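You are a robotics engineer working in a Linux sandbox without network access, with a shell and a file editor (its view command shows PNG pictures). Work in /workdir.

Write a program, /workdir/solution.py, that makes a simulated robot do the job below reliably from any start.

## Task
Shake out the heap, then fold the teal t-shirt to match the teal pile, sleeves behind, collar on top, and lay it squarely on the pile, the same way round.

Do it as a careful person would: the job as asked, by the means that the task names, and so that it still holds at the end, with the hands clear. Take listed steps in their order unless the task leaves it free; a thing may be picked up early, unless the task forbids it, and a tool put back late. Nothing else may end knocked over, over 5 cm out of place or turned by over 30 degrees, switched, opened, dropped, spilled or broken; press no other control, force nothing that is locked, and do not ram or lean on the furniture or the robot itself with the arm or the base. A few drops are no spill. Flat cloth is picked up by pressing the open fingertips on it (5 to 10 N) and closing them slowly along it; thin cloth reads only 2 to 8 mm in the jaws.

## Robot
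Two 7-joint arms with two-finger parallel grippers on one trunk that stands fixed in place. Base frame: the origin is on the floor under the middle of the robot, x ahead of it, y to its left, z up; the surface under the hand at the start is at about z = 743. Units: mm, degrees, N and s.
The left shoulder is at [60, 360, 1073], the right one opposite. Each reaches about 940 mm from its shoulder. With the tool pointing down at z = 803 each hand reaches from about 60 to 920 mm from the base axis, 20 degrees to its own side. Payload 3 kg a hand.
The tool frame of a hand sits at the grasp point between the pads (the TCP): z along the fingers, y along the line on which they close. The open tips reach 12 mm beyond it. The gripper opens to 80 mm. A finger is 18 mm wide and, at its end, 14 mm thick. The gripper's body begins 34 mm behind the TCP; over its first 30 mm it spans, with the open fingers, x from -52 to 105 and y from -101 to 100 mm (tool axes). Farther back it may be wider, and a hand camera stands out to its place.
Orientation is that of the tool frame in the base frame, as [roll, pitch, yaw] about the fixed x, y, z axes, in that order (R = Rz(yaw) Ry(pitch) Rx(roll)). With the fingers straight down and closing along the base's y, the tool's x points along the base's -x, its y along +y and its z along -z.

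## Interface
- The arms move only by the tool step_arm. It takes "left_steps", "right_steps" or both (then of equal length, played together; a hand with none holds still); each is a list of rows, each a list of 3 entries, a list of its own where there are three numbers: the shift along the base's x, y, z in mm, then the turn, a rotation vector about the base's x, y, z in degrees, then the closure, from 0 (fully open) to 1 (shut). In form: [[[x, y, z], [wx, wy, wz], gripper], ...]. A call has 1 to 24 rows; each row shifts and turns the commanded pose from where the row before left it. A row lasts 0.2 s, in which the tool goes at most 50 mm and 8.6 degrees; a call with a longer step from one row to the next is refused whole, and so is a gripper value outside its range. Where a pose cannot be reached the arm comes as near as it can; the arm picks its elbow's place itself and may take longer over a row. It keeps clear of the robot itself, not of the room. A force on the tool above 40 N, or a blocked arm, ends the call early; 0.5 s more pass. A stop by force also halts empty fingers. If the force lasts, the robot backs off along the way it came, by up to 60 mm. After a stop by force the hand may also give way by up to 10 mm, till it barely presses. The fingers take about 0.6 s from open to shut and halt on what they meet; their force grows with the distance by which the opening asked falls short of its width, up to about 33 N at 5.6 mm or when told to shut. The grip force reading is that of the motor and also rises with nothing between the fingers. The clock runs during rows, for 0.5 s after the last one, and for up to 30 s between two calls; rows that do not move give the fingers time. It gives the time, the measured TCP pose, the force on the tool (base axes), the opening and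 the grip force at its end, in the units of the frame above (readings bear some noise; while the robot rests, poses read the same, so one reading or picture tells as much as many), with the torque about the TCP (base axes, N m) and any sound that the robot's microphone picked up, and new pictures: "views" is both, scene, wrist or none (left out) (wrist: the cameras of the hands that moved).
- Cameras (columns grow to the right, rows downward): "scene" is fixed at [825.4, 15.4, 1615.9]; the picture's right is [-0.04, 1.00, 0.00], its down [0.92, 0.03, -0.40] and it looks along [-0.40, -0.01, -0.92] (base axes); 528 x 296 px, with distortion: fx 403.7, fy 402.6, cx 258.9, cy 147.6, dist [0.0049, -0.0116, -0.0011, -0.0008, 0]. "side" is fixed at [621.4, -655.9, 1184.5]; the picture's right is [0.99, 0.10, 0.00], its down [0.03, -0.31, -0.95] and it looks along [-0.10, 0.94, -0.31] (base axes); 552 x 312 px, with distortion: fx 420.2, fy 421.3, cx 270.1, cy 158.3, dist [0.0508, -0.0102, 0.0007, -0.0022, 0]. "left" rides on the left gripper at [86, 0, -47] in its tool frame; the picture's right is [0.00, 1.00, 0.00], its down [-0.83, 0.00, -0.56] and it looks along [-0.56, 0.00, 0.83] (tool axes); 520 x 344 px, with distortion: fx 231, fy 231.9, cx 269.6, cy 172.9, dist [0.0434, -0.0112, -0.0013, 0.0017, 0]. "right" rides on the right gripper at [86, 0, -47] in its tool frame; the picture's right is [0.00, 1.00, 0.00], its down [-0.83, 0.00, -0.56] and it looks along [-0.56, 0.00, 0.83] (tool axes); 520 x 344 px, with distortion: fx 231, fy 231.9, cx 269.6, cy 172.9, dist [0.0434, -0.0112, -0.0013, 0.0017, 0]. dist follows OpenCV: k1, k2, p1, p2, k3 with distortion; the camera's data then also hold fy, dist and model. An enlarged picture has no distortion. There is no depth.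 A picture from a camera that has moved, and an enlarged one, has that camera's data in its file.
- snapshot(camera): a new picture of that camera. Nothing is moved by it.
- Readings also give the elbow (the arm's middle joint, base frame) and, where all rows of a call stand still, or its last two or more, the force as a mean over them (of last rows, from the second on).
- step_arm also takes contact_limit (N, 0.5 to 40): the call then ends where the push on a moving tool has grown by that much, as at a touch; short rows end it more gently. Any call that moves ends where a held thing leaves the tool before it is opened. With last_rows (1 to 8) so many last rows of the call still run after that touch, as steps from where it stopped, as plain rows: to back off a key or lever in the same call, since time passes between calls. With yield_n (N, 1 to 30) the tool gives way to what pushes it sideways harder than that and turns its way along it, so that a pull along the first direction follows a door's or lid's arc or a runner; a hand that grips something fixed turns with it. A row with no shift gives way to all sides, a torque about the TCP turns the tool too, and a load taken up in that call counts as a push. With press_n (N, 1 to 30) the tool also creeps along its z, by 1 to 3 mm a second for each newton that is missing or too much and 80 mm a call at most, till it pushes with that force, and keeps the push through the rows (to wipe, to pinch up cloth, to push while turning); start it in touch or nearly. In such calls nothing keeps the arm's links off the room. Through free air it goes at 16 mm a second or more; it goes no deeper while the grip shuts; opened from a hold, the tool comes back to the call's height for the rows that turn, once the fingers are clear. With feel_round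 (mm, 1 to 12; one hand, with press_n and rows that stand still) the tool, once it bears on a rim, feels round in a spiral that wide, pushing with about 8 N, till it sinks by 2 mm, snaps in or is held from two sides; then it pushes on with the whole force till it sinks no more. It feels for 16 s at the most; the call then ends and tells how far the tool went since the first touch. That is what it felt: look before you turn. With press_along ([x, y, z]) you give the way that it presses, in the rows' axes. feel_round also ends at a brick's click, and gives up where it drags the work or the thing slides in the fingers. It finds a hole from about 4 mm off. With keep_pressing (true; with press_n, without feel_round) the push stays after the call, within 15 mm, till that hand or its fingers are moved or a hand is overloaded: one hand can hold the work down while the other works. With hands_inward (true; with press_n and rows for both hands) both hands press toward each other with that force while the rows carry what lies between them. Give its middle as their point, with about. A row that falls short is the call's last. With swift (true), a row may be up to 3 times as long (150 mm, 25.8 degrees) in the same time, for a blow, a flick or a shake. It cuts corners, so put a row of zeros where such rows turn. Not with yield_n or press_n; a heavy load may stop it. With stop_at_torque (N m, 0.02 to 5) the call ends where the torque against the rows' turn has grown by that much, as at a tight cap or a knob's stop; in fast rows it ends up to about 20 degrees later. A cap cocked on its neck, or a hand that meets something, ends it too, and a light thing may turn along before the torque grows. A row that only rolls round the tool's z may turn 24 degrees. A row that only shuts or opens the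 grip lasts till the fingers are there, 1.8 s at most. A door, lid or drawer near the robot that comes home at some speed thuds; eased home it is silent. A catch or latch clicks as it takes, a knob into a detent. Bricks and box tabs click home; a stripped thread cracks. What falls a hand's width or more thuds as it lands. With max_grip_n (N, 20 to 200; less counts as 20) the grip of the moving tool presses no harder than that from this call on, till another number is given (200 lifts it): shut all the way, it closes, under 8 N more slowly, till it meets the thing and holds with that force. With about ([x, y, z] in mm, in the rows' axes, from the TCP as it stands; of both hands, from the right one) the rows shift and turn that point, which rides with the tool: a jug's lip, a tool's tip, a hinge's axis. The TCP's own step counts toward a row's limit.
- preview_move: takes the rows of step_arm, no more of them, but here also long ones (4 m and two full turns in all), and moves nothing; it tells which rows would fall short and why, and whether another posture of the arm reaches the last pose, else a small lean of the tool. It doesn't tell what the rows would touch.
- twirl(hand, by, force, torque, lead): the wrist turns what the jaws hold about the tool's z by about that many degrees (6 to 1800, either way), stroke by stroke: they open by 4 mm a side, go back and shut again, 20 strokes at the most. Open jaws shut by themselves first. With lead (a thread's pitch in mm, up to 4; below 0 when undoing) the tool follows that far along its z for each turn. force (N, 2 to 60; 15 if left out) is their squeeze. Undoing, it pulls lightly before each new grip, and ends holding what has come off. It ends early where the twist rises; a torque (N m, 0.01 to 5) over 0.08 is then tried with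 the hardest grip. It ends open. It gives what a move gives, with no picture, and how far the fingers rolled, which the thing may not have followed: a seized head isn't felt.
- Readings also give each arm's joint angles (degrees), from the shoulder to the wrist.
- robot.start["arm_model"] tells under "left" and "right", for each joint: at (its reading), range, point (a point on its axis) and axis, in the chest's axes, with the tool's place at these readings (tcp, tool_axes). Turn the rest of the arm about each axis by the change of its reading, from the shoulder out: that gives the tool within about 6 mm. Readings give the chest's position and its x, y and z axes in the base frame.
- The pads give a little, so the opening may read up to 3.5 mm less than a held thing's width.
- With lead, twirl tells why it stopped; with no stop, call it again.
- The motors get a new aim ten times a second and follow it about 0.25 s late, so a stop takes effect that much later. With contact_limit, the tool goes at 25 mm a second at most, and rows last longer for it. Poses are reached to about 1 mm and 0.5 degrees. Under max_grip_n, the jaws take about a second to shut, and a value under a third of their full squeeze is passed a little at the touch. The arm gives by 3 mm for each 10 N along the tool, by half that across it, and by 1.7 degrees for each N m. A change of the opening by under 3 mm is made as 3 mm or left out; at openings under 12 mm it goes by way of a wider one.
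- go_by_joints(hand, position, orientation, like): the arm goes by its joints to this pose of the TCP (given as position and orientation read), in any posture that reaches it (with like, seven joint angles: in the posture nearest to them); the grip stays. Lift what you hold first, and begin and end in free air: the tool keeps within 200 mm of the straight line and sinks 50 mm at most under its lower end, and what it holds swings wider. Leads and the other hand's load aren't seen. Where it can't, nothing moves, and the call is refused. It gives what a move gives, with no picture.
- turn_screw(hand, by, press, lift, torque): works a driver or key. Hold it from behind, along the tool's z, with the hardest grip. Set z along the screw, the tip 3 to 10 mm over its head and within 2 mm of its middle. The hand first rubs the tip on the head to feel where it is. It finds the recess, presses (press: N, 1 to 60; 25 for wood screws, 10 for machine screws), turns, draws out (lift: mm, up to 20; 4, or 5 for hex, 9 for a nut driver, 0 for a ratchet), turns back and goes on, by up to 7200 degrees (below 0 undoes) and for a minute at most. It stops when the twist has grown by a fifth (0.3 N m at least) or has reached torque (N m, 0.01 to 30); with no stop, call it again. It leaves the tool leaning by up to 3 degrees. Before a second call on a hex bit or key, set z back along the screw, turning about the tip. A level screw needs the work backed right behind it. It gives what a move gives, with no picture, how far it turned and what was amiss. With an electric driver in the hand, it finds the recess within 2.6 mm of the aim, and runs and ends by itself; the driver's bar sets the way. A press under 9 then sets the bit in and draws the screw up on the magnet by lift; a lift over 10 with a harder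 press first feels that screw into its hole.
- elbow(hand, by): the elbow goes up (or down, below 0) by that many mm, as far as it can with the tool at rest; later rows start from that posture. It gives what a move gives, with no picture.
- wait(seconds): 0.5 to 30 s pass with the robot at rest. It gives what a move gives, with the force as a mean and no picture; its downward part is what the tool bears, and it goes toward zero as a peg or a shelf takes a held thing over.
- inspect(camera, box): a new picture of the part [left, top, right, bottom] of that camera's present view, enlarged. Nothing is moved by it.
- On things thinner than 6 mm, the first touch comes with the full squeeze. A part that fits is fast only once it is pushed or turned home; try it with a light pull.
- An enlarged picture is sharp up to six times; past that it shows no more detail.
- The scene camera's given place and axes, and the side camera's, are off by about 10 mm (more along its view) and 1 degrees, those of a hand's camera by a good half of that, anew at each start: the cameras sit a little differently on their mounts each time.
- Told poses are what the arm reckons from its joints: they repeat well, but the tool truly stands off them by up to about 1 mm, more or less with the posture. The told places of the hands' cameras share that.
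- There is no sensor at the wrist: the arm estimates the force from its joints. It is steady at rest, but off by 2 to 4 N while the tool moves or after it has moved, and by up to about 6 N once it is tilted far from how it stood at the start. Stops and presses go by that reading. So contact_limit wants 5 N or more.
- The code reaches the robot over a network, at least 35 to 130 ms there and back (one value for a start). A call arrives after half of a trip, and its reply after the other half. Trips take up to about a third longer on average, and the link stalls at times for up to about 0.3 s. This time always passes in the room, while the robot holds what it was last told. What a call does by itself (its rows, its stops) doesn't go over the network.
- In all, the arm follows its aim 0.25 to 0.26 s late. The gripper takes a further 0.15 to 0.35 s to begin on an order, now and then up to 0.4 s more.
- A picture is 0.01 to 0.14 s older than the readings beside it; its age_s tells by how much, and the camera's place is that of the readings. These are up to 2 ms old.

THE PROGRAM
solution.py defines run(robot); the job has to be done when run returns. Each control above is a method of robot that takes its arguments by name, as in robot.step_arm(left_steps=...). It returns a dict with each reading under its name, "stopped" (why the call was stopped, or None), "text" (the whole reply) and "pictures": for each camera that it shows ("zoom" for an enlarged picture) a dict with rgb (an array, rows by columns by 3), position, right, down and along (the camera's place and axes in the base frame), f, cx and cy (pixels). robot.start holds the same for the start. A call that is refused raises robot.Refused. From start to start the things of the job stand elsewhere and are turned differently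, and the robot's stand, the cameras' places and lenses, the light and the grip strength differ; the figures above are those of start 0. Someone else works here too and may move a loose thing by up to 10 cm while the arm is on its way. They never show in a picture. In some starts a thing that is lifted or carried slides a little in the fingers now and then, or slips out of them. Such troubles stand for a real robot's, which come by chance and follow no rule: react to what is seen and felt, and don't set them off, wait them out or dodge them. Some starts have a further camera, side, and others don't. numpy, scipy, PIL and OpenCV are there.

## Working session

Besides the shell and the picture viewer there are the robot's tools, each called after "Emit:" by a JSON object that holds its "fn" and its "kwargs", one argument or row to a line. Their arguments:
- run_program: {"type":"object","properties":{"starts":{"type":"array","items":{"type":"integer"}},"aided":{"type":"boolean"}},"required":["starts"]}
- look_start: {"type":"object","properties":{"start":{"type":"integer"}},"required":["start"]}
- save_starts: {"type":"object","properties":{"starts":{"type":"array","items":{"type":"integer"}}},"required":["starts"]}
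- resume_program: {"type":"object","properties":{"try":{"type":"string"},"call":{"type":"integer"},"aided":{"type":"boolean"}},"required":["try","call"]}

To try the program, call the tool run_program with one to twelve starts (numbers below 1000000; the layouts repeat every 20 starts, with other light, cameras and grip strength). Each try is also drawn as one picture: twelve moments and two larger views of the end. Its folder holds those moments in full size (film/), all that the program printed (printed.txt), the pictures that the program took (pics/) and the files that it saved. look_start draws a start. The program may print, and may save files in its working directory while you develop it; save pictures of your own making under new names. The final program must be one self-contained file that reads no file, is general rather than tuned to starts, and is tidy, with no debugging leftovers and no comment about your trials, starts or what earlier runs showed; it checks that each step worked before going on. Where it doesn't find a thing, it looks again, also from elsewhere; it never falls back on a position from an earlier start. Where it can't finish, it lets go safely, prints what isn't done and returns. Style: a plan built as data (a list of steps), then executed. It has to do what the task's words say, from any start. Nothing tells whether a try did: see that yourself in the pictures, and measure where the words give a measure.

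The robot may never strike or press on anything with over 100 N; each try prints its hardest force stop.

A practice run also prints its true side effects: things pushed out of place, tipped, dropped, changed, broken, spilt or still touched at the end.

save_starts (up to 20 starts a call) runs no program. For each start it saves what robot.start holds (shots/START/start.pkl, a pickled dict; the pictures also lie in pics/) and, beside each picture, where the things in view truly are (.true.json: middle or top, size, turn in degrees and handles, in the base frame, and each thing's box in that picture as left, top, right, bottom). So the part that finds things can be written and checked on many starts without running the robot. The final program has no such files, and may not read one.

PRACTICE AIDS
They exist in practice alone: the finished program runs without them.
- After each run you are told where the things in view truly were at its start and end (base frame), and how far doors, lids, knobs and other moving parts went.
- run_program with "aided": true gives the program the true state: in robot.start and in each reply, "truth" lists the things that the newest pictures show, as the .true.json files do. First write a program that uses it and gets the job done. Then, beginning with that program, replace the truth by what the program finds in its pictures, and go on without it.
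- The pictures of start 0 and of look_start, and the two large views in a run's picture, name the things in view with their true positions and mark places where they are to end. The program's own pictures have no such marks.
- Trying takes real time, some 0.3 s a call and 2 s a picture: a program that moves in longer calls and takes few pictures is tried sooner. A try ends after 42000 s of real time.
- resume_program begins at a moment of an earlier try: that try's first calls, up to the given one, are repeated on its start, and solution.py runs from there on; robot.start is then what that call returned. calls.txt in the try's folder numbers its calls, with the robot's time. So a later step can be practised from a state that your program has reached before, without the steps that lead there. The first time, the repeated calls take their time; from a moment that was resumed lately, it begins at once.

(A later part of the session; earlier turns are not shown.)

```bash
cd /workdir; ls dev tmp; wc -l dev/*.py; cat dev/core.py
```

```text
dev:
b1.py
b2.py
b3.py
base.py
c1.py
cal0.py
core.py
core_old.py
dbg.py
e1.py
e2.py
ids.py
job.py
mk.sh
mock.py
moves.py
sol_b1.py
t1.py
t2.py
top.py

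tmp:
L01_survey.pkl
L02_pile.pkl
L03_op0.pkl
L04_op1.pkl
L05_op2.pkl
L06_op3.pkl
L07_op4.pkl
L08_op5.pkl
a_left.pkl
a_right.pkl
b_left.pkl
b_right.pkl
d.py
f.py
g.py
g2.py
h.py
k.py
log.txt
m.py
p.py
s0_left.pkl
s0_right.pkl
s1_left.pkl
s1_right.pkl
s2_left.pkl
s2_right.pkl
   110 dev/b1.py
   116 dev/b2.py
   131 dev/b3.py
    46 dev/base.py
   112 dev/c1.py
    79 dev/cal0.py
   371 dev/core.py
   354 dev/core_old.py
    32 dev/dbg.py
    15 dev/e1.py
    41 dev/e2.py
     1 dev/ids.py
   165 dev/job.py
    27 dev/mock.py
   104 dev/moves.py
   496 dev/sol_b1.py
    33 dev/t1.py
    21 dev/t2.py
    25 dev/top.py
  2279 total
import itertools
import math
from dataclasses import dataclass, replace

import cv2
import numpy as np
from scipy import ndimage
from scipy.optimize import least_squares
from scipy.spatial.distance import cdist
from scipy.spatial.transform import Rotation

HANDS = ("left", "right")
SIDE = {"left": 1.0, "right": -1.0}
TABLE_Z = 743.0
TIP = 12.0
CELL = 2.0
GRID_X = np.arange(220.0, 1060.0, CELL)
GRID_Y = np.arange(-560.0, 640.0, CELL)
GRID = np.stack(np.meshgrid(GRID_X, GRID_Y, indexing="ij"), -1)
DOWN = np.diag([-1.0, 1.0, -1.0])
ROWS_PER_CALL = 14


def vec(*values):
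    return np.array(values, float)


def unit(v):
    return np.asarray(v, float) / np.maximum(np.linalg.norm(v, axis=-1, keepdims=True), 1e-9)


def norm(v):
    return float(np.linalg.norm(v))


def heading(v):
    return math.degrees(math.atan2(v[1], v[0]))


def towards(angle):
    return vec(math.cos(math.radians(angle)), math.sin(math.radians(angle)))


def across(v):
    return vec(-v[1], v[0])


def wrap(angle, middle=0.0, period=360.0):
    return middle + (angle - middle + period / 2) % period - period / 2


def at(xy, z):
    return vec(xy[0], xy[1], z)


def cell_of(xy):
    return (np.asarray(xy) - GRID[0, 0]) / CELL


def sample(image, xy):
    cells = cell_of(xy)
    return ndimage.map_coordinates(image, [cells[..., 0], cells[..., 1]], order=1, mode="nearest")


def disc(radius):
    size = 2 * int(round(radius / CELL)) + 1
    return cv2.getStructuringElement(cv2.MORPH_ELLIPSE, (size, size))


# ---------------------------------------------------------------- arms

def tool_matrix(yaw, lean):
    tilt = Rotation.from_rotvec(np.asarray(lean, float) @ [[0, 1, 0], [-1, 0, 0]], degrees=True)
    return (tilt * Rotation.from_euler("z", yaw, degrees=True)).as_matrix() @ DOWN


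@dataclass(frozen=True)
class Pose:
    """A hand's TCP, its turn about the vertical, its body's lean (degrees, in x and y) and jaw gap."""
    p: np.ndarray
    yaw: float = 0.0
    lean: tuple = (0.0, 0.0)
    gap: float = 80.0

    def matrix(self):
        return tool_matrix(self.yaw, self.lean)

    def blend(self, other, t):
        lean = np.array(self.lean) * (1 - t) + np.array(other.lean) * t
        return Pose(self.p * (1 - t) + other.p * t, self.yaw * (1 - t) + other.yaw * t,
                    tuple(lean), self.gap * (1 - t) + other.gap * t)

    def moved(self, *shift):
        return replace(self, p=self.p + vec(*shift))


HAND_BALLS = np.array([[0, 0, -8], [-8, -64, -66], [-8, -20, -66], [-8, 20, -66], [-8, 64, -66], [78, 0, -58],
                       [0, 0, -135], [0, 0, -195], [0, 0, -250]], float)
BALL_RADII = np.array([22, 44, 44, 44, 44, 36, 52, 58, 58] + [65] * 7, float)
HAND_CORNERS = np.array([[x, y, -34] for x, y in
                         [(-52, 0), (-35, -101), (-35, 101), (35, -101), (35, 101), (105, -25), (105, 25)]], float)
ANY_LEAN = np.array([(x, y) for x in range(-56, 57, 8) for y in range(-56, 57, 8) if math.hypot(x, y) < 60], float)
UPPER_ARM, FOREARM, FULL_STRETCH = 326.6, 392.8, 700.0


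def shoulder(hand):
    return vec(60, 360 * SIDE[hand], 1073)


def yaw_room(hand, pose):
    """Degrees left to the last wrist joint before its stop."""
    bearing = heading((pose.p - shoulder(hand))[:2])
    return 160 - abs(pose.yaw - bearing + 45 * SIDE[hand])


def arm_shapes(hand, pose, extra_leans, floor):
    """For each extra lean: balls that cover the arm, and the mm by which it overreaches or meets the floor."""
    matrices = tool_matrix(pose.yaw, extra_leans + pose.lean)
    axis, root = matrices[:, :, 2], shoulder(hand)
    back = pose.p - 207 * axis
    wrist = back + 88 * unit(np.cross(axis, np.cross(root - back, axis)))
    stretch = np.linalg.norm(wrist - root, axis=1, keepdims=True)
    line, span = unit(wrist - root), np.minimum(stretch, UPPER_ARM + FOREARM - 1)
    along = (UPPER_ARM ** 2 - FOREARM ** 2 + span ** 2) / (2 * span)
    rise = np.sqrt(np.maximum(UPPER_ARM ** 2 - along ** 2, 0))
    elbow = root + along * line + rise * unit(vec(0, 0, 1) - line * line[:, 2:])
    links = [wrist + (elbow - wrist) * t for t in np.linspace(0, 1, 6)] + [(elbow + root) / 2]
    balls = np.hstack([pose.p + HAND_BALLS @ matrices.transpose(0, 2, 1), np.stack(links, 1)])
    lowest = pose.p[2] + (matrices[:, 2] @ HAND_CORNERS.T).min(1)
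    return balls, np.maximum(stretch[:, 0] - FULL_STRETCH, 0) + np.maximum(floor + 10 - lowest, 0)


def can_reach(hand, pose, floor):
    return arm_shapes(hand, pose, ANY_LEAN, floor)[1].min() < 2


def leant(poses, floor, before=((0, 0), (0, 0)), choices=(ANY_LEAN, ANY_LEAN)):
    """Leans both hands till they reach and keep apart. Returns the poses, the added leans and the trouble left."""
    options = []
    for hand, last, extra in zip(HANDS, before, choices):
        balls, trouble = arm_shapes(hand, poses[hand], extra, floor)
        effort = ((extra ** 2).sum(1) + 0.7 * ((extra - last) ** 2).sum(1)) / 400
        order = np.argsort(trouble + effort)[:90]
        options.append((extra[order], balls[order], trouble[order], effort[order]))
    for count in (1, 90):
        (extra_l, balls_l, trouble_l, effort_l), (extra_r, balls_r, trouble_r, effort_r) = (
            [part[:count] for part in option] for option in options)
        gaps = cdist(balls_l.reshape(-1, 3), balls_r.reshape(-1, 3)).reshape(len(balls_l), len(BALL_RADII), len(balls_r), -1)
        clearance = (gaps - BALL_RADII[:, None, None] - BALL_RADII).min((1, 3))
        if clearance[0, 0] >= 20:
            break
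    trouble = trouble_l[:, None] + trouble_r + np.maximum(8 - clearance, 0)
    effort = effort_l[:, None] + effort_r + 0.2 * np.maximum(20 - clearance, 0)
    i, j = np.unravel_index(np.argmin(trouble + effort), trouble.shape)
    added = extra_l[i], extra_r[j]
    return ({hand: replace(poses[hand], lean=tuple(extra + poses[hand].lean)) for hand, extra in zip(HANDS, added)},
            added, float(trouble[i, j]))


def rows_through(start, waypoints, step, turn):
    """Poses of both hands, row by row, from start through the waypoints ({hand: Pose})."""
    rows = [start]
    for goal in waypoints:
        last, count = rows[-1], 1
        for hand in goal:
            angle = math.hypot(goal[hand].yaw - last[hand].yaw, norm(np.subtract(goal[hand].lean, last[hand].lean)))
            count = max(count, math.ceil(norm(goal[hand].p - last[hand].p) / step), math.ceil(angle / turn))
        rows += [{hand: last[hand].blend(goal.get(hand, last[hand]), (i + 1) / count) for hand in HANDS}
                 for i in range(count)]
    return rows[1:]


def cleared(rows, floor):
    """The rows with the leans that they need, and the worst trouble that is left in them."""
    path, added, worst = [], np.zeros((2, 2)), 0.0
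    for poses in rows:
        poses, added, trouble = leant(poses, floor, added)
        path.append(poses)
        worst = max(worst, trouble + sum(max(-yaw_room(hand, poses[hand]), 0) for hand in HANDS))
    return path, worst


class Arms:
    """Plays waypoints, each {hand: Pose}, as rows of step_arm."""

    def __init__(self, robot):
        self.robot = robot
        self.reply = robot.start
        self.pose = {hand: self.measured(hand, 0.0, self.opening(hand)) for hand in HANDS}

    def opening(self, hand):
        return float(self.reply[hand + "_opening"])

    def force(self, hand):
        return np.array(self.reply[hand + "_force"], float)

    def measured(self, hand, near_yaw, gap):
        matrix = Rotation.from_euler("xyz", self.reply[hand + "_orientation"], degrees=True).as_matrix()
        up = -matrix[:, 2]
        lean = unit(up[:2]) * math.degrees(math.acos(min(up[2], 1.0)))
        turn = DOWN @ tool_matrix(0.0, lean).T @ matrix @ DOWN
        return Pose(np.array(self.reply[hand + "_position"], float), wrap(heading(turn[:2, 0]), near_yaw),
                    tuple(lean), gap)

    def go(self, *waypoints, step=48.0, floor=TABLE_Z, exact=False, **options):
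        """Moves through the waypoints, leaning the hands where needed. Returns why it was stopped, or None."""
        most, most_turn = (149.0, 25.0) if options.get("swift") else (49.5, 8.3)
        path = rows_through(self.pose, waypoints, step, 0.8 * most_turn)
        if not exact:
            path = rows_through(self.pose, cleared(path, floor)[0], most, most_turn)
        hands = [hand for hand in HANDS if not exact or any(hand in point for point in waypoints)]
        size = math.ceil(len(path) / math.ceil(len(path) / ROWS_PER_CALL))
        for first in range(0, len(path), size):
            stopped = self.play(hands, path[first:first + size], options)
            if stopped:
                return stopped
        return None

    def play(self, hands, path, options):
        steps = {}
        for hand in hands:
            poses = [self.pose[hand]] + [row[hand] for row in path]
            steps[hand + "_steps"] = [
                [(b.p - a.p).round(3).tolist(),
                 Rotation.from_matrix(b.matrix() @ a.matrix().T).as_rotvec(degrees=True).round(4).tolist(),
                 float(np.clip(1 - b.gap / 80, 0, 1))] for a, b in zip(poses, poses[1:])]
        self.reply = self.robot.step_arm(**steps, **options)
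        stopped = self.reply["stopped"]
        for hand in hands:
            told = path[-1][hand]
            found = self.measured(hand, (told.yaw + self.pose[hand].yaw) / 2, told.gap)
            astray = stopped or "press_n" in options or norm(found.p - told.p) > 4
            self.pose[hand] = found if astray else told.blend(found, 0.4)
        return stopped


# ---------------------------------------------------------------- cameras

class View:
    """One picture of a hand camera, with the camera's corrected place."""

    def __init__(self, picture, hand, mount):
        self.rgb, self.hand = picture["rgb"], hand
        self.told_place = np.array(picture["position"], float)
        axes = np.array([picture["right"], picture["down"], picture["along"]], float).T
        self.told_axes = Rotation.from_matrix(axes).as_matrix()
        self.lens = np.array([[picture["f"], 0, picture["cx"]],
                              [0, picture.get("fy", picture["f"]), picture["cy"]], [0, 0, 1]], float)
        self.dist = np.array(picture.get("dist", np.zeros(5)), float)
        self.remount(mount)

    def remount(self, mount):
        self.place = self.told_place + self.told_axes @ mount[:3]
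        self.axes = self.told_axes @ Rotation.from_rotvec(mount[3:], degrees=True).as_matrix()

    def project(self, points):
        local = (points - self.place) @ self.axes
        x, y = np.moveaxis(local[..., :2] / np.maximum(local[..., 2:], 1e-3), -1, 0)
        k1, k2, p1, p2, k3 = self.dist
        r = np.minimum(x * x + y * y, 3.0)
        gain = 1 + r * (k1 + r * (k2 + r * k3))
        u = x * gain + 2 * p1 * x * y + p2 * (r + 2 * x * x)
        v = y * gain + 2 * p2 * x * y + p1 * (r + 2 * y * y)
        return np.stack([u * self.lens[0, 0] + self.lens[0, 2], v * self.lens[1, 1] + self.lens[1, 2]], -1)

    def directions(self, pixels):
        flat = cv2.undistortPoints(np.asarray(pixels, float).reshape(-1, 1, 2), self.lens, self.dist).reshape(-1, 2)
        rays = np.c_[flat, np.ones(len(flat))]
        return rays / np.linalg.norm(rays, axis=1, keepdims=True)

    def unhidden(self):
        """The part of the picture that the hand's own open fingers leave free."""
        rows, columns = np.indices(self.rgb.shape[:2])
        x, y = (columns - self.lens[0, 2]) / self.lens[0, 0], (rows - self.lens[1, 2]) / self.lens[1, 1]
        return ~((y > 0.24) & (abs(x) > 0.27) & (abs(x) < 0.72 + 1.2 * (y - 0.24)))

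    def from_above(self, image, z, outside=0):
        pixels = self.project(np.dstack([GRID, np.full(GRID.shape[:2], z)])).astype(np.float32)
        return cv2.remap(image, pixels[..., 0], pixels[..., 1], cv2.INTER_LINEAR, borderValue=outside)

    def tealness(self):
        rgb = self.rgb.astype(np.float32)
        return (rgb[..., 1] - rgb[..., 0]) / (rgb[..., 1] + rgb[..., 0] + 20)


def fit_mounts(views):
    """How each camera sits on its hand: rays to the same feature have to meet."""
    sift = cv2.SIFT_create(1200, contrastThreshold=0.015)
    features = []
    for view in views:
        points, looks = sift.detectAndCompute(cv2.cvtColor(view.rgb, cv2.COLOR_RGB2GRAY), view.unhidden().astype(np.uint8))
        if len(points) > 10:
            features.append((view, view.directions([point.pt for point in points]), looks))
    pairs = []
    for (a, rays_a, looks_a), (b, rays_b, looks_b) in itertools.combinations(features, 2):
        good = [m for m, n in cv2.BFMatcher().knnMatch(looks_a, looks_b, k=2) if m.distance < 0.75 * n.distance]
        if len(good) > 3:
            pairs.append((a, b, rays_a[[m.queryIdx for m in good]], rays_b[[m.trainIdx for m in good]]))

    def meetings(mounts):
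        for view in views:
            view.remount(mounts.reshape(2, 6)[HANDS.index(view.hand)])
        gaps, heights = [], []
        for a, b, rays_a, rays_b in pairs:
            rays_a, rays_b, base = rays_a @ a.axes.T, rays_b @ b.axes.T, b.place - a.place
            normal = np.cross(rays_a, rays_b)
            size = np.linalg.norm(normal, axis=1) + 1e-9
            gaps.append(normal @ base / size)
            heights.append(a.place[2] + rays_a[:, 2] * (np.cross(base, rays_b) * normal).sum(1) / size ** 2)
        return np.concatenate(gaps), np.concatenate(heights)

    mounts, spread = np.zeros(12), np.tile([5, 5, 8, 0.5, 0.5, 0.5], 2)
    for gate in (20, 6, 3) if pairs else ():
        gaps, heights = meetings(mounts)
        keep = (abs(gaps) < gate) & (abs(heights - TABLE_Z - 40) < 110)
        mounts = least_squares(lambda m: np.r_[meetings(m)[0][keep], m / spread], mounts, loss="soft_l1").x
    for view in views:
        view.remount(mounts.reshape(2, 6)[HANDS.index(view.hand)])
    return dict(zip(HANDS, mounts.reshape(2, 6)))


def teal_map(views, z):
    """Cells of the plane at height z that every camera which sees them finds covered with teal cloth."""
    seen = np.zeros(GRID.shape[:2], bool)
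    covered = np.ones(GRID.shape[:2], bool)
    for view in views:
        teal = view.tealness()
        inside = ndimage.binary_fill_holes(teal > 0.08)
        teal = np.where(inside, np.maximum(teal, 0.12), teal).astype(np.float32)
        free = view.from_above(view.unhidden().astype(np.float32), z) > 0.99
        covered &= ~free | (view.from_above(teal, z) > 0.08)
        seen |= free
    return cv2.morphologyEx((covered & seen).astype(np.uint8), cv2.MORPH_OPEN, disc(2)).astype(bool)


def blobs(mask, least_area=4000):
    labels, count = ndimage.label(mask)
    found = [ndimage.binary_fill_holes(labels == i) for i in range(1, count + 1)
             if (labels == i).sum() * CELL ** 2 > least_area]
    return sorted(found, key=np.sum, reverse=True)


def outline(mask):
    contours, _ = cv2.findContours(mask.astype(np.uint8), cv2.RETR_EXTERNAL, cv2.CHAIN_APPROX_NONE)
    cells = max(contours, key=len)[:, 0]
    return GRID[cells[:, 1], cells[:, 0]]


@dataclass
class Tip:
    """A corner of an outline: where it is, which way it points, and the share of cloth round it."""
    xy: np.ndarray
    out: np.ndarray
    filled: float


def tips_of(mask, radius=26.0):
    kernel = disc(radius).astype(np.float32)
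    kernel /= kernel.sum()
    image = mask.astype(np.float32)
    edge = outline(mask)
    share = cv2.filter2D(image, -1, kernel)
    filled = sample(share, edge)
    middle = np.stack([sample(cv2.filter2D(image * GRID[..., i].astype(np.float32), -1, kernel), edge)
                       for i in range(2)], -1) / filled[:, None]
    sharpest = ndimage.minimum_filter1d(filled, 25, mode="wrap")
    found = []
    for i in np.flatnonzero((filled <= sharpest) & (filled < 0.45)):
        if all(norm(edge[i] - tip.xy) > 15 for tip in found):
            found.append(Tip(edge[i], unit(edge[i] - middle[i]), float(filled[i])))
    return found
```

```bash
cd /workdir; cat dev/moves.py; cat dev/job.py
```

```text
# ---------------------------------------------------------------- two-handed moves

@dataclass(frozen=True)
class Grip:
    """A pinch: its place, the heading of the cloth's edge from it, the line of closing, and the lean along that."""
    xy: np.ndarray
    out: float
    closing: float
    gap: float = 34.0
    tilt: float = 0.0
    base: float = TABLE_Z

    def pose(self, half_turns):
        tilt = math.radians(abs(self.tilt))
        z = self.base + TIP * math.cos(tilt) + (self.gap / 2 + 14) * math.sin(tilt)
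        lean = towards(self.closing) * self.tilt
        return Pose(at(self.xy + unit(lean) * TIP * math.sin(tilt), z + 7), wrap(self.closing - 90) + 180 * half_turns,
                    tuple(lean), self.gap)


@dataclass(frozen=True)
class Hold:
    """Both hands on one cloth: the point between them, the heading from the right one to the left, their distance."""
    middle: np.ndarray
    line: float
    span: float
    twists: dict

    @classmethod
    def of(cls, poses):
        left, right = (poses[hand].p for hand in HANDS)
        line = wrap(heading(left - right), 90)
        return cls((left + right) / 2, line, norm((left - right)[:2]), {hand: poses[hand].yaw - line for hand in HANDS})

    def poses(self, lean=(0.0, 0.0)):
        return {hand: Pose(self.middle + at(SIDE[hand] * self.span / 2 * towards(self.line), 0),
                           self.line + self.twists[hand], tuple(lean), 0.0) for hand in HANDS}

    def to(self, xy, z, **changes):
        return replace(self, middle=at(xy, z), **changes)

    def way_to(self, goal):
        """Waypoints on which the hands keep their distance while the line between them turns."""
        count = 1 + int(abs(goal.line - self.line) // 20)
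        return [Hold(self.middle + (goal.middle - self.middle) * t, self.line + (goal.line - self.line) * t,
                     self.span + (goal.span - self.span) * t,
                     {hand: self.twists[hand] * (1 - t) + goal.twists[hand] * t for hand in HANDS}).poses()
                for t in np.arange(1, count + 1) / count]


def choose_pinch(grips, route):
    """Which hand takes which grip, and which way round, so that the route after it can be followed."""
    plans = []
    for order in itertools.permutations(list(grips) + [None] * (2 - len(grips))):
        taken = {hand: grip for hand, grip in zip(HANDS, order) if grip}
        for half_turns in itertools.product((-1, 0, 1), repeat=len(taken)):
            pinch = {hand: taken[hand].pose(turns) for hand, turns in zip(taken, half_turns)}
            waypoints = route(pinch, taken)
            if min(yaw_room(hand, point[hand]) for point in [pinch] + waypoints for hand in point) < 0:
                continue
            sideways = [np.outer(np.arange(-24, 25, 4), towards(grip.closing + 90 if grip else 0)) for grip in order]
            start, _, trouble = leant({**PARKED, **pinch}, max(grip.base for grip in grips), choices=sideways)
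            path, worst = cleared(rows_through(start, waypoints, 130, 45), TABLE_Z)
            leans = np.mean([norm(poses[hand].lean) for poses in [start] + path for hand in HANDS])
            turning = sum(abs(pinch[hand].yaw) for hand in pinch)
            plans.append((max(trouble, worst), 0.1 * leans + 0.003 * turning, {hand: start[hand] for hand in taken}, taken))
    if not plans:
        return math.inf, None, None
    trouble, _, pinch, taken = min(plans, key=lambda plan: plan[0] + plan[1])
    return trouble, pinch, taken


PARKED = {hand: Pose(vec(470, 400 * SIDE[hand], 1120)) for hand in HANDS}


def hanging(pinch, taken, xy, z, line):
    """The hold in which the cloth hangs with both pinched tips pointing outward."""
    hold = Hold.of(pinch)
    twists = {hand: hold.twists[hand] + wrap(hold.line + 90 - 90 * SIDE[hand] - taken[hand].out) for hand in HANDS}
    return hold.to(xy, z, line=line, twists=twists)


def laying(hold, start, end):
    """Waypoints that lower hanging cloth onto the table while they draw it from start to end."""
    way = unit(end - start)
    slack = hold.span * 0.95
    return [hold.to(start, 1185).poses(), hold.to(end - 35 * way, TABLE_Z + 50, span=slack).poses(),
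            hold.to(end, TABLE_Z + 27, span=slack).poses()]


def folding(pinch, targets, top, arch=0.7, lean=20.0):
    """Waypoints that carry each pinched point over in an arch to its target."""
    waypoints = []
    for t in (0.12, 0.3, 0.5, 0.7, 0.88, 1.0):
        waypoints.append({})
        for hand, pose in pinch.items():
            way = targets[hand] - pose.p[:2]
            rise = arch * norm(way) / 2 * math.sin(math.pi * t) ** 0.8
            z = pose.p[2] + (top - pose.p[2]) * t ** 0.5 + rise
            waypoints[-1][hand] = Pose(at(pose.p[:2] + way * t, z), pose.yaw,
                                       tuple(np.array(pose.lean) * (1 - t) + unit(way) * lean * t), 0.0)
    return waypoints


# ---------------------------------------------------------------- what the pictures show

@dataclass(frozen=True)
class Box:
    """A rectangle on the table; `along` points to the collar's end."""
    middle: np.ndarray
    along: np.ndarray
    length: float
    width: float

    @classmethod
    def round(cls, mask, rough_along=(1.0, 0.0)):
        middle, size, angle = cv2.minAreaRect(outline(mask).astype(np.float32))
        quarter = int(np.argmax([towards(angle + 90 * i) @ rough_along for i in range(4)]))
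        return cls(vec(*middle), towards(angle + 90 * quarter), size[quarter % 2] + CELL, size[1 - quarter % 2] + CELL)

    def point(self, ahead, aside):
        return self.middle + ahead * self.along + aside * across(self.along)

    def local(self, xy):
        return (xy - self.middle) @ self.along, (xy - self.middle) @ across(self.along)

    def covers(self, xy, margin=0.0):
        ahead, aside = self.local(xy)
        return (abs(ahead) < self.length / 2 + margin) & (abs(aside) < self.width / 2 + margin)


def closed(mask, radius):
    return cv2.morphologyEx(mask.astype(np.uint8), cv2.MORPH_CLOSE, disc(radius)).astype(bool)


def yellow_map(views, z):
    found = np.zeros(GRID.shape[:2], bool)
    for view in views:
        rgb = view.rgb.astype(np.float32)
        warm = rgb[..., :2].min(-1)
        found |= view.from_above((warm - rgb[..., 2]) / (warm + rgb[..., 2] + 20) * view.unhidden(), z) > 0.37
    return cv2.morphologyEx(found.astype(np.uint8), cv2.MORPH_OPEN, disc(4)).astype(bool)


def find_pile(views):
    """The teal thing with a flower that fills its rectangle best. The flower lies at the end opposite the collar."""
    yellow, found = yellow_map(views, PILE_Z - 12), []
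    for blob in blobs(closed(teal_map(views, PILE_Z - 12), 12), 15000):
        flower = yellow & Box.round(blob).covers(GRID)
        if flower.sum() > 150:
            box = Box.round(blob, Box.round(blob).middle - GRID[flower].mean(0))
            hull = cv2.convexHull(outline(blob).astype(np.float32))
            found.append((cv2.contourArea(hull) / (box.length * box.width), box))
    return max(found, key=lambda entry: entry[0])[1] if found else None


PILE_Z = 782.0
SURVEY = [{"left": Pose(vec(590, 150, 1190), 0, (20, 0)), "right": Pose(vec(590, -290, 1190), 0, (20, 0))},
          {"left": Pose(vec(600, 300, 1060), -75, (0, -28)), "right": Pose(vec(600, -280, 1060), 75, (0, 28))},
          {"left": Pose(vec(520, 200, 1020), -20, (-15, 5)), "right": Pose(vec(520, -200, 1020), 20, (-15, -5))}]
LOOKS = [{"left": Pose(vec(570, 60, 1170), 0, (28, 0)), "right": Pose(vec(570, -240, 1170), 0, (28, 0))},
         {"left": Pose(vec(700, 60, 1120), 0, (16, 0)), "right": Pose(vec(700, -240, 1120), 0, (16, 0))}]


class Trouble(Exception):
    pass


class Job:
    def __init__(self, robot):
        self.robot, self.arms = robot, Arms(robot)
        self.mounts = {hand: np.zeros(6) for hand in HANDS}
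        self.pile, self.let_go_at = None, []

    def views_from(self, *places):
        views = []
        for poses in places:
            self.arms.go(poses, step=100, swift=True)
            views += [View(self.robot.snapshot(camera=hand)["pictures"][hand], hand, self.mounts[hand]) for hand in poses]
        return views

    def shirt_in(self, views):
        found = blobs(closed(teal_map(views, TABLE_Z + 3) & ~self.pile.covers(GRID, 22), 8))
        if not found:
            raise Trouble("the shirt is not in view")
        return found[0]

    def survey(self):
        views = self.views_from(*SURVEY)
        self.mounts = fit_mounts(views)
        self.pile = find_pile(views)
        return views

    def look_at_pile(self):
        views = self.views_from({"left": Pose(at(self.pile.middle + (45, 0), 1040), 0, (28, 0)), "right": PARKED["right"]})
        return views[:1]

    def pinch(self, grips, route, press=7):
        trouble, pinch, taken = choose_pinch(grips, route)
        if trouble > 25:
            raise Trouble("the hands cannot get there")
        arms = self.arms
        idle = {hand: PARKED[hand] for hand in HANDS if hand not in pinch}
        arms.go({**idle, **{hand: replace(pose, p=at(pose.p, 960)) for hand, pose in pinch.items()}}, step=100, swift=True)
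        arms.go({hand: pose.moved(0, 0, 20) for hand, pose in pinch.items()}, pinch, exact=True)
        still = {hand: replace(arms.pose[hand], gap=arms.opening(hand)) for hand in pinch}
        arms.pose.update(still)
        arms.go(still, still, {hand: replace(pose, gap=0.0) for hand, pose in still.items()},
                exact=True, press_n=press, max_grip_n=GRIP_N)
        return {hand: arms.pose[hand] for hand in pinch}, taken

    def carry(self, waypoints, step=90, **options):
        stopped = self.arms.go(*waypoints, step=step, swift=True, **options)
        if stopped or any(self.arms.opening(hand) < 0.8 for hand in waypoints[-1]):
            raise Trouble("the cloth is not held: %s" % stopped)

    def let_go(self, gap=34.0, back=(0.0, 0.0)):
        arms = self.arms
        opened = {hand: replace(pose, gap=gap) for hand, pose in arms.pose.items() if pose.gap < 1}
        if opened:
            self.let_go_at = [pose.p[:2] for pose in opened.values()]
            arms.go(opened, {hand: pose.moved(*back, 30) for hand, pose in opened.items()},
                    {hand: pose.moved(*back, 125) for hand, pose in opened.items()}, exact=True)

    def stretch(self, hold, widest):
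        """Widens the hold till the cloth is taut."""
        arms = self.arms
        while hold.span < widest:
            wider = replace(hold, span=min(hold.span + 120, widest)).poses()
            stopped = arms.go({hand: replace(arms.pose[hand], p=wider[hand].p) for hand in HANDS},
                              step=10, exact=True, contact_limit=5)
            hold = replace(hold, span=Hold.of(arms.pose).span)
            if stopped or (arms.force("right") - arms.force("left"))[:2] @ towards(hold.line) > 7 or hold.span > widest - 5:
                break
        return replace(hold, span=hold.span - 12)

    def spread(self, tips, line_for, start, end, widest, lay_step=48, inset=21.0):
        """Lifts the shirt by two tips, shakes it and lays it down, drawing it from start to end."""
        grips = [Grip(tip.xy - inset * tip.out, heading(tip.out), heading(tip.out) + 90, 34.0, 0.0, base_at(tip.xy)) for tip in tips]
        middle = vec(560, -60)

        def lift(pinch, taken):
            low = Hold.of(pinch)
            high = hanging(pinch, taken, middle, 1200, line_for(low, taken))
            return low.to(low.middle, TABLE_Z + 90), high

        def route(pinch, taken):
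            low, high = lift(pinch, taken)
            return [low.poses()] + low.way_to(high) + laying(replace(high, span=max(high.span, 0.75 * widest)), start, end)

        low, high = lift(*self.pinch(grips, route))
        high = replace(high, span=high.span + (40 if widest > 400 else -20))
        self.carry([low.poses()] + low.way_to(high), step=110)
        high = self.stretch(high, widest)
        self.span = high.span
        up, down = high.to(middle, 1250).poses(), high.to(middle, 1150).poses()
        lay = laying(high, start, end)
        self.carry([up, down, down, up, up, down, down, up, lay[0]], step=110)
        self.carry(lay[1:], step=lay_step)
        self.let_go()


def base_at(xy):
    return TABLE_Z if xy[0] > 490 else TABLE_Z - 3


GRIP_N = 20
```

```bash
cd /workdir; cat dev/c1.py; cat dev/dbg.py; cat dev/mk.sh; cat dev/ids.py; for s in 13 18; do echo == $s; tail -n 14 runs/011_start$s/log.txt | cut -c1-260; done
```

```text
VAR={0:(48,0,9,(15,50,10,7)),1:(90,90,9,(20,44,14,7)),3:(140,0,0,(10,44,14,10)),6:(48,90,0,(15,60,22,7)),
     14:(90,0,12,(20,36,8,10)),16:(140,90,12,(0,44,14,10)),4:(48,0,0,(12,60,14,7)),8:(90,90,9,(22,56,22,10)),9:(70,0,9,(15,40,10,7)),
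     2:(70,0,9,(15,50,14,7)),5:(70,90,9,(15,50,14,7)),10:(70,0,9,(15,50,14,7))}
NLOOK=[0]
def keep(job,name,views):
    NLOOK[0]+=1
    t=LAST[0].get('truth')
    pickle.dump(([vars(v) for v in views],t),open('L%02d_%s.pkl'%(NLOOK[0],name),'wb'))
    return next((q for q in t or [] if q['name']=='teal t-shirt'),None)
def look(job,name):
    views=job.views_from(*LOOKS); t=keep(job,name,views)
    log('LOOK',NLOOK[0],name,t)
    return views,job.shirt_in(views),t
def lay_hem(job,tips,u,face_up,step,yh=None):
    yh=yh or float(np.clip(min(job.pile.point(a*115,b*95)[1] for a in(1,-1) for b in(1,-1))-445,-295,-260))
    front=heading(u)+(0 if face_up else 180)
    job.spread(tips,lambda low,taken:wrap(low.line+(-90-front),90),vec(500,yh+445),vec(500,yh+15),330,step)
def fold_side(job,H,u,sg,sleeve,sleeve_out,cl,half=97.,hemw=157.):
    w=across(u); hd=heading(u); a=H+u*20+w*sg*(hemw-18); b=sleeve-20*sleeve_out
    grips=[Grip(p,0,hd+cl,30.,0.,base_at(p)) for p in (a,b)]
    route=lambda pinch,taken:folding(pinch,{h:t.xy-2*w*((t.xy-H)@w-sg*half) for h,t in taken.items()},TABLE_Z+30,lean=12)
    job.carry(route(*job.pinch(grips,route)),step=60); job.let_go()
def fold_hem(job,box,tilt):
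    u=box.along; hd=heading(u)
    grips=[Grip(p,hd+180,hd+180,44.,tilt,base_at(p)+(0 if tilt else 4)) for p in (box.point(-box.length/2+12,sg*(box.width/2-18)) for sg in (1,-1))]
    route=lambda pinch,taken:folding(pinch,{h:t.xy+u*(box.length-12-32) for h,t in taken.items()},TABLE_Z+40)
    job.carry(route(*job.pinch(grips,route)),step=60); job.let_go()
def onto_pile(job,box,tilt,gap,inset,press):
    u=box.along; hd=heading(u); pile=job.pile; L=box.length-inset
    grips=[Grip(p,hd,hd,gap,tilt,base_at(p)+(0 if tilt else 8)) for p in (box.point(box.length/2-10-inset,sg*(box.width/2-20)) for sg in (1,-1))]
    near=-pile.length/2+2; floor=PILE_Z+14
    def stages(pinch,taken):
        low=Hold.of(pinch); line=wrap(low.line+heading(pile.along)-hd,90)
        up=low.to(low.middle[:2]-u*90,PILE_Z+L+45)
        over=low.to(pile.point(near-15,0),PILE_Z+L+40,line=line)
        way=[]; right=None
        for t in np.linspace(0,1,9):
            poses=over.to(pile.point(near-15+t*(L+10),0),PILE_Z+32+(L-32)*(1-t)**0.85).poses()
            if right is None or can_reach('right',poses['right'],floor): right=poses['right']
            way.append({'left':poses['left'],'right':right})
        return [low.to(low.middle[:2]-u*15,TABLE_Z+70).poses(),up.poses()],up.way_to(over),way
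    lift,travel,way=stages(*job.pinch(grips,lambda p,t:sum(stages(p,t),[]),press))
    job.carry(lift,step=70); job.carry(travel,step=70); job.carry(way,step=50,floor=floor); job.let_go()
def dry(job):
    global TABLE_Z,PILE_Z
    arms=job.arms; go=arms.go; play=arms.play
    def play2(hands,path,options):
        options={k:v for k,v in options.items() if k not in('press_n','contact_limit')}
        t=arms.reply['time_s']; st=play(hands,path,options)
        log('      rows',len(path),'extra %.1f'%(arms.reply['time_s']-t-0.2*len(path)),{h:(round(norm(np.array(arms.reply[h+'_position'])-path[-1][h].p)),round(path[-1][h].yaw),np.round(path[-1][h].lean).tolist()) for h in hands})
        return st
    arms.play=play2; arms.opening=lambda h:max(float(arms.reply[h+'_opening']),2.)
    job.survey(); TABLE_Z+=125; PILE_Z+=40
    me=layout(job.robot); rot=[0,25,-25,80,-80,50,-50][me%7]; yh={0:-280,1:-295,2:-260}[me%3]
    u=towards(180+rot); c=vec(640,-110); w=across(u)
    for face in (False,True):
        job.views_from(*LOOKS)
        try: lay_hem(job,[Tip(c+sg*157*w,unit(sg*w-u),.25) for sg in(1,-1)],u,face,70,yh)
        except Trouble as e: log('TROUBLE',e)
    H=vec(500,yh); u=vec(0,1)
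    for sg in (1,):
        job.views_from(LOOKS[0]); fold_side(job,H,u,sg,H+u*310+across(u)*sg*248,across(u)*sg,90*(me%2))
    job.views_from(LOOKS[0]); fold_hem(job,Box(H+u*205,u,410,189),9)
    job.views_from(LOOKS[0]); onto_pile(job,Box(H+u*305,u,210,189),15,50,14,7)
def main(robot):
    job=Job(robot); me=layout(robot)
    if DRY: return dry(job)
    step,cl,hem_tilt,scoop=VAR[me]; log(me,VAR[me])
    views=job.survey(); t=keep(job,'survey',views); log(job.pile,job.mounts)
    pv=job.look_at_pile(); keep(job,'pile',pv); job.pile=find_pile(pv) or job.pile; log(job.pile)
    mask=job.shirt_in(views); hem_done=False
    for op in range(6):
        tips=tips_of(closed(mask,16)); C=np.array(t['own_corners'])[:,:2]; N=np.array(t['neck'][:2])
        up=(C[1]-C[0])[0]*(N-C[0])[1]-(C[1]-C[0])[1]*(N-C[0])[0]>0
        near=[min(tips,key=lambda p:norm(p.xy-c)) for c in C[:2]]
        u=across(unit(C[0]-C[1])); u=u*np.sign(u@(GRID[mask].mean(0)-C[0]))
        log('tips',[(p.xy.tolist(),round(p.filled,2)) for p in tips],'yellow',(yellow_map(views,746)&closed(mask,50)).sum(),'up',up)
        if hem_done and not up and (N-C[0])@u>360 and norm(C[0]-C[1])>270: break
        try:
            if op and norm(C[0]-C[1])>255 and all(norm(p.xy-c)<35 for p,c in zip(near,C)):
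                log('HEM OP'); lay_hem(job,near,u,u@across(C[1]-C[0])>0,step); hem_done=True
            else:
                pair=max(itertools.combinations(tips,2),key=lambda p:norm(p[0].xy-p[1].xy)-250*(p[0].filled+p[1].filled))
                if len(job.let_go_at)==2 and min(p[0] for p in job.let_go_at)<420:
                    a,b=job.let_go_at; n=across(unit(a-b))
                    far=max(tips,key=lambda p:abs((p.xy-a)@n)-200*p.filled)
                    old=[p for p in tips if min(norm(p.xy-a),norm(p.xy-b))<55 and norm(p.xy-far.xy)>170]
                    if old: pair=far,max(old,key=lambda p:norm(p.xy-far.xy)-900*p.filled)
                log('OP',pair); job.spread(pair,lambda low,taken:90.,vec(790,-100),vec(365,-100),600,70); hem_done=False
            log('span',job.span)
        except Trouble as e:
            log('TROUBLE',e); job.let_go(); job.let_go_at=[]
        views,mask,t=look(job,'op%d'%op)
    else: return
    H=C[:2].mean(0); u=unit(u+unit(N-H)); w=across(u)
    for sg in (1,-1):
        edge=outline(mask); s,a=(edge-H)@u,(edge-H)@w*sg
        tip=edge[np.argmax(np.where(s>200,a+0.35*s,-1e9))]; pts=GRID[mask]; out=unit(tip-pts[np.linalg.norm(pts-tip,axis=1)<35].mean(0))
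        hemw=float(np.max(a[(s>10)&(s<40)])); log('FOLD',sg,H,u,tip,out,hemw)
        fold_side(job,H,u,sg,tip,out,cl,hemw=hemw); views,mask,t=look(job,'side%d'%sg)
    box=Box.round(cv2.morphologyEx(mask.astype(np.uint8),cv2.MORPH_OPEN,disc(20)),u); log(box)
    fold_hem(job,box,hem_tilt); views,mask,t=look(job,'half')
    box=Box.round(cv2.morphologyEx(mask.astype(np.uint8),cv2.MORPH_OPEN,disc(20)),u); log(box)
    pv=job.look_at_pile(); keep(job,'pile',pv); job.pile=find_pile(pv) or job.pile; log(job.pile)
    onto_pile(job,box,*scoop)
    log(keep(job,'end',job.look_at_pile()+job.views_from(SURVEY[1])))
def run(robot):
    try: main(Spy(robot,5700))
    except Late: log('late')
    except Exception: log(traceback.format_exc()); print('error')
import time, pickle, traceback
T0=time.time()
LOG=open('log.txt','w')
def log(*a): print(*a,file=LOG,flush=True)
def layout(robot):
    p=robot.start['left_position']; return min(IDS,key=lambda s:abs(IDS[s][0]-p[0])+abs(IDS[s][1]-p[1]))
class Late(BaseException): pass
VIEWS='both'; CPU=[0]; NCALL=[0]; LAST=[None]
def shirt_truth(reply):
    return next((t for t in reply.get('truth') or [] if t['name']=='teal t-shirt'),None)
def note(reply,tag):
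    st=(reply['stopped'] or '')[:160]
    f=lambda h:'%s %s F%s o%.1f E%s'%(h[0],[round(v) if i<2 else v for i,v in enumerate(reply[h+'_position'])],reply[h+'_force'],reply[h+'_opening'],[round(v) for v in reply.get(h+'_elbow')])
    log('[%d %5.0fs %6.1f] %s | %s | %s %s'%(NCALL[0],time.time()-T0,reply['time_s'],tag,f('left'),f('right'),st))
    log('      J',[[round(v) for v in reply[h+'_joint angles']] for h in ('left','right')])
    t=shirt_truth(reply)
    if t: log('      T',[[int(v) for v in c] for c in t['own_corners']+[t['neck']]],'open',t['lies_open'],'top',t['top_z'])
class Spy:
    def __init__(s,robot,limit): s.r=robot; s.start=robot.start; s.Refused=robot.Refused; s.limit=limit
    def __getattr__(s,name):
        fn=getattr(s.r,name)
        def call(**kw):
            if time.time()-T0>s.limit: raise Late()
            if name=='step_arm': VIEWS and kw.setdefault('views',VIEWS)
            NCALL[0]+=1
            cpu=time.process_time()-CPU[0]; r=fn(**kw); LAST[0]=r; CPU[0]=time.process_time()
            if name in('step_arm','wait'):
                who=[f.name for f in traceback.extract_stack()[:-1] if f.name not in('go','play2','carry','play','send','run','call','main','<module>','_run_code','_run_module_as_main','run_path','_run_module_code')][-2:]
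                n=len(kw.get('left_steps') or kw.get('right_steps') or [])
                note(r,'/'.join(who)+' n%d c%.1f '%(n,cpu)+' '.join(k for k in kw if k not in('left_steps','right_steps','views')))
            return r
        return call
#!/bin/bash
# usage: mk.sh main.py [extra line]
cd /workdir; (cat dev/core.py dev/moves.py dev/job.py dev/ids.py dev/dbg.py dev/$1; echo "$2") > solution.py
IDS={0: [451.0, 258.6], 1: [641.4, 240.7], 2: [484.7, 213.3], 3: [521.0, 139.7], 4: [529.3, 174.9], 5: [572.3, 273.9], 6: [549.4, 181.4], 7: [466.6, 219.1], 8: [581.9, 191.4], 9: [609.5, 333.9], 10: [628.6, 228.0], 11: [613.4, 276.7], 12: [531.3, 174.1], 13: [629.0, 203.6], 14: [561.5, 152.4], 15: [504.7, 233.3], 16: [583.5, 281.8], 17: [508.5, 297.4], 18: [525.9, 129.9], 19: [549.4, 193.0]}
== 13
         ~~~~^^^^^^^^^^^^^^^^^
  File "solution.py", line 742, in main
    if DRY: return dry(job)
                   ~~~^^^^^
  File "solution.py", line 739, in dry
    job.views_from(LOOKS[0]); onto_pile(job,Box(H+u*305,u,210,189),15,50,14,7)
                              ~~~~~~~~~^^^^^^^^^^^^^^^^^^^^^^^^^^^^^^^^^^^^^^^
  File "solution.py", line 717, in onto_pile
    lift,travel,way=stages(*job.pinch(grips,lambda p,t:sum(stages(p,t),[]),press))
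                            ~~~~~~~~~^^^^^^^^^^^^^^^^^^^^^^^^^^^^^^^^^^^^^^^^^^^^
  File "solution.py", line 574, in pinch
    raise Trouble("the hands cannot get there")
<run_path>.Trouble: the hands cannot get there

== 18
         ~~~~^^^^^^^^^^^^^^^^^
  File "solution.py", line 742, in main
    if DRY: return dry(job)
                   ~~~^^^^^
  File "solution.py", line 739, in dry
    job.views_from(LOOKS[0]); onto_pile(job,Box(H+u*305,u,210,189),15,50,14,7)
                              ~~~~~~~~~^^^^^^^^^^^^^^^^^^^^^^^^^^^^^^^^^^^^^^^
  File "solution.py", line 718, in onto_pile
    job.carry(lift,step=70); job.carry(travel,step=70); job.carry(way,step=50,floor=floor); job.let_go()
                             ~~~~~~~~~^^^^^^^^^^^^^^^^
  File "solution.py", line 588, in carry
    raise Trouble("the cloth is not held: %s" % stopped)
<run_path>.Trouble: the cloth is not held: stopped in row 6 (left hand): the arm was blocked (forearm on something outside); the commanded pose is now the measured one
```

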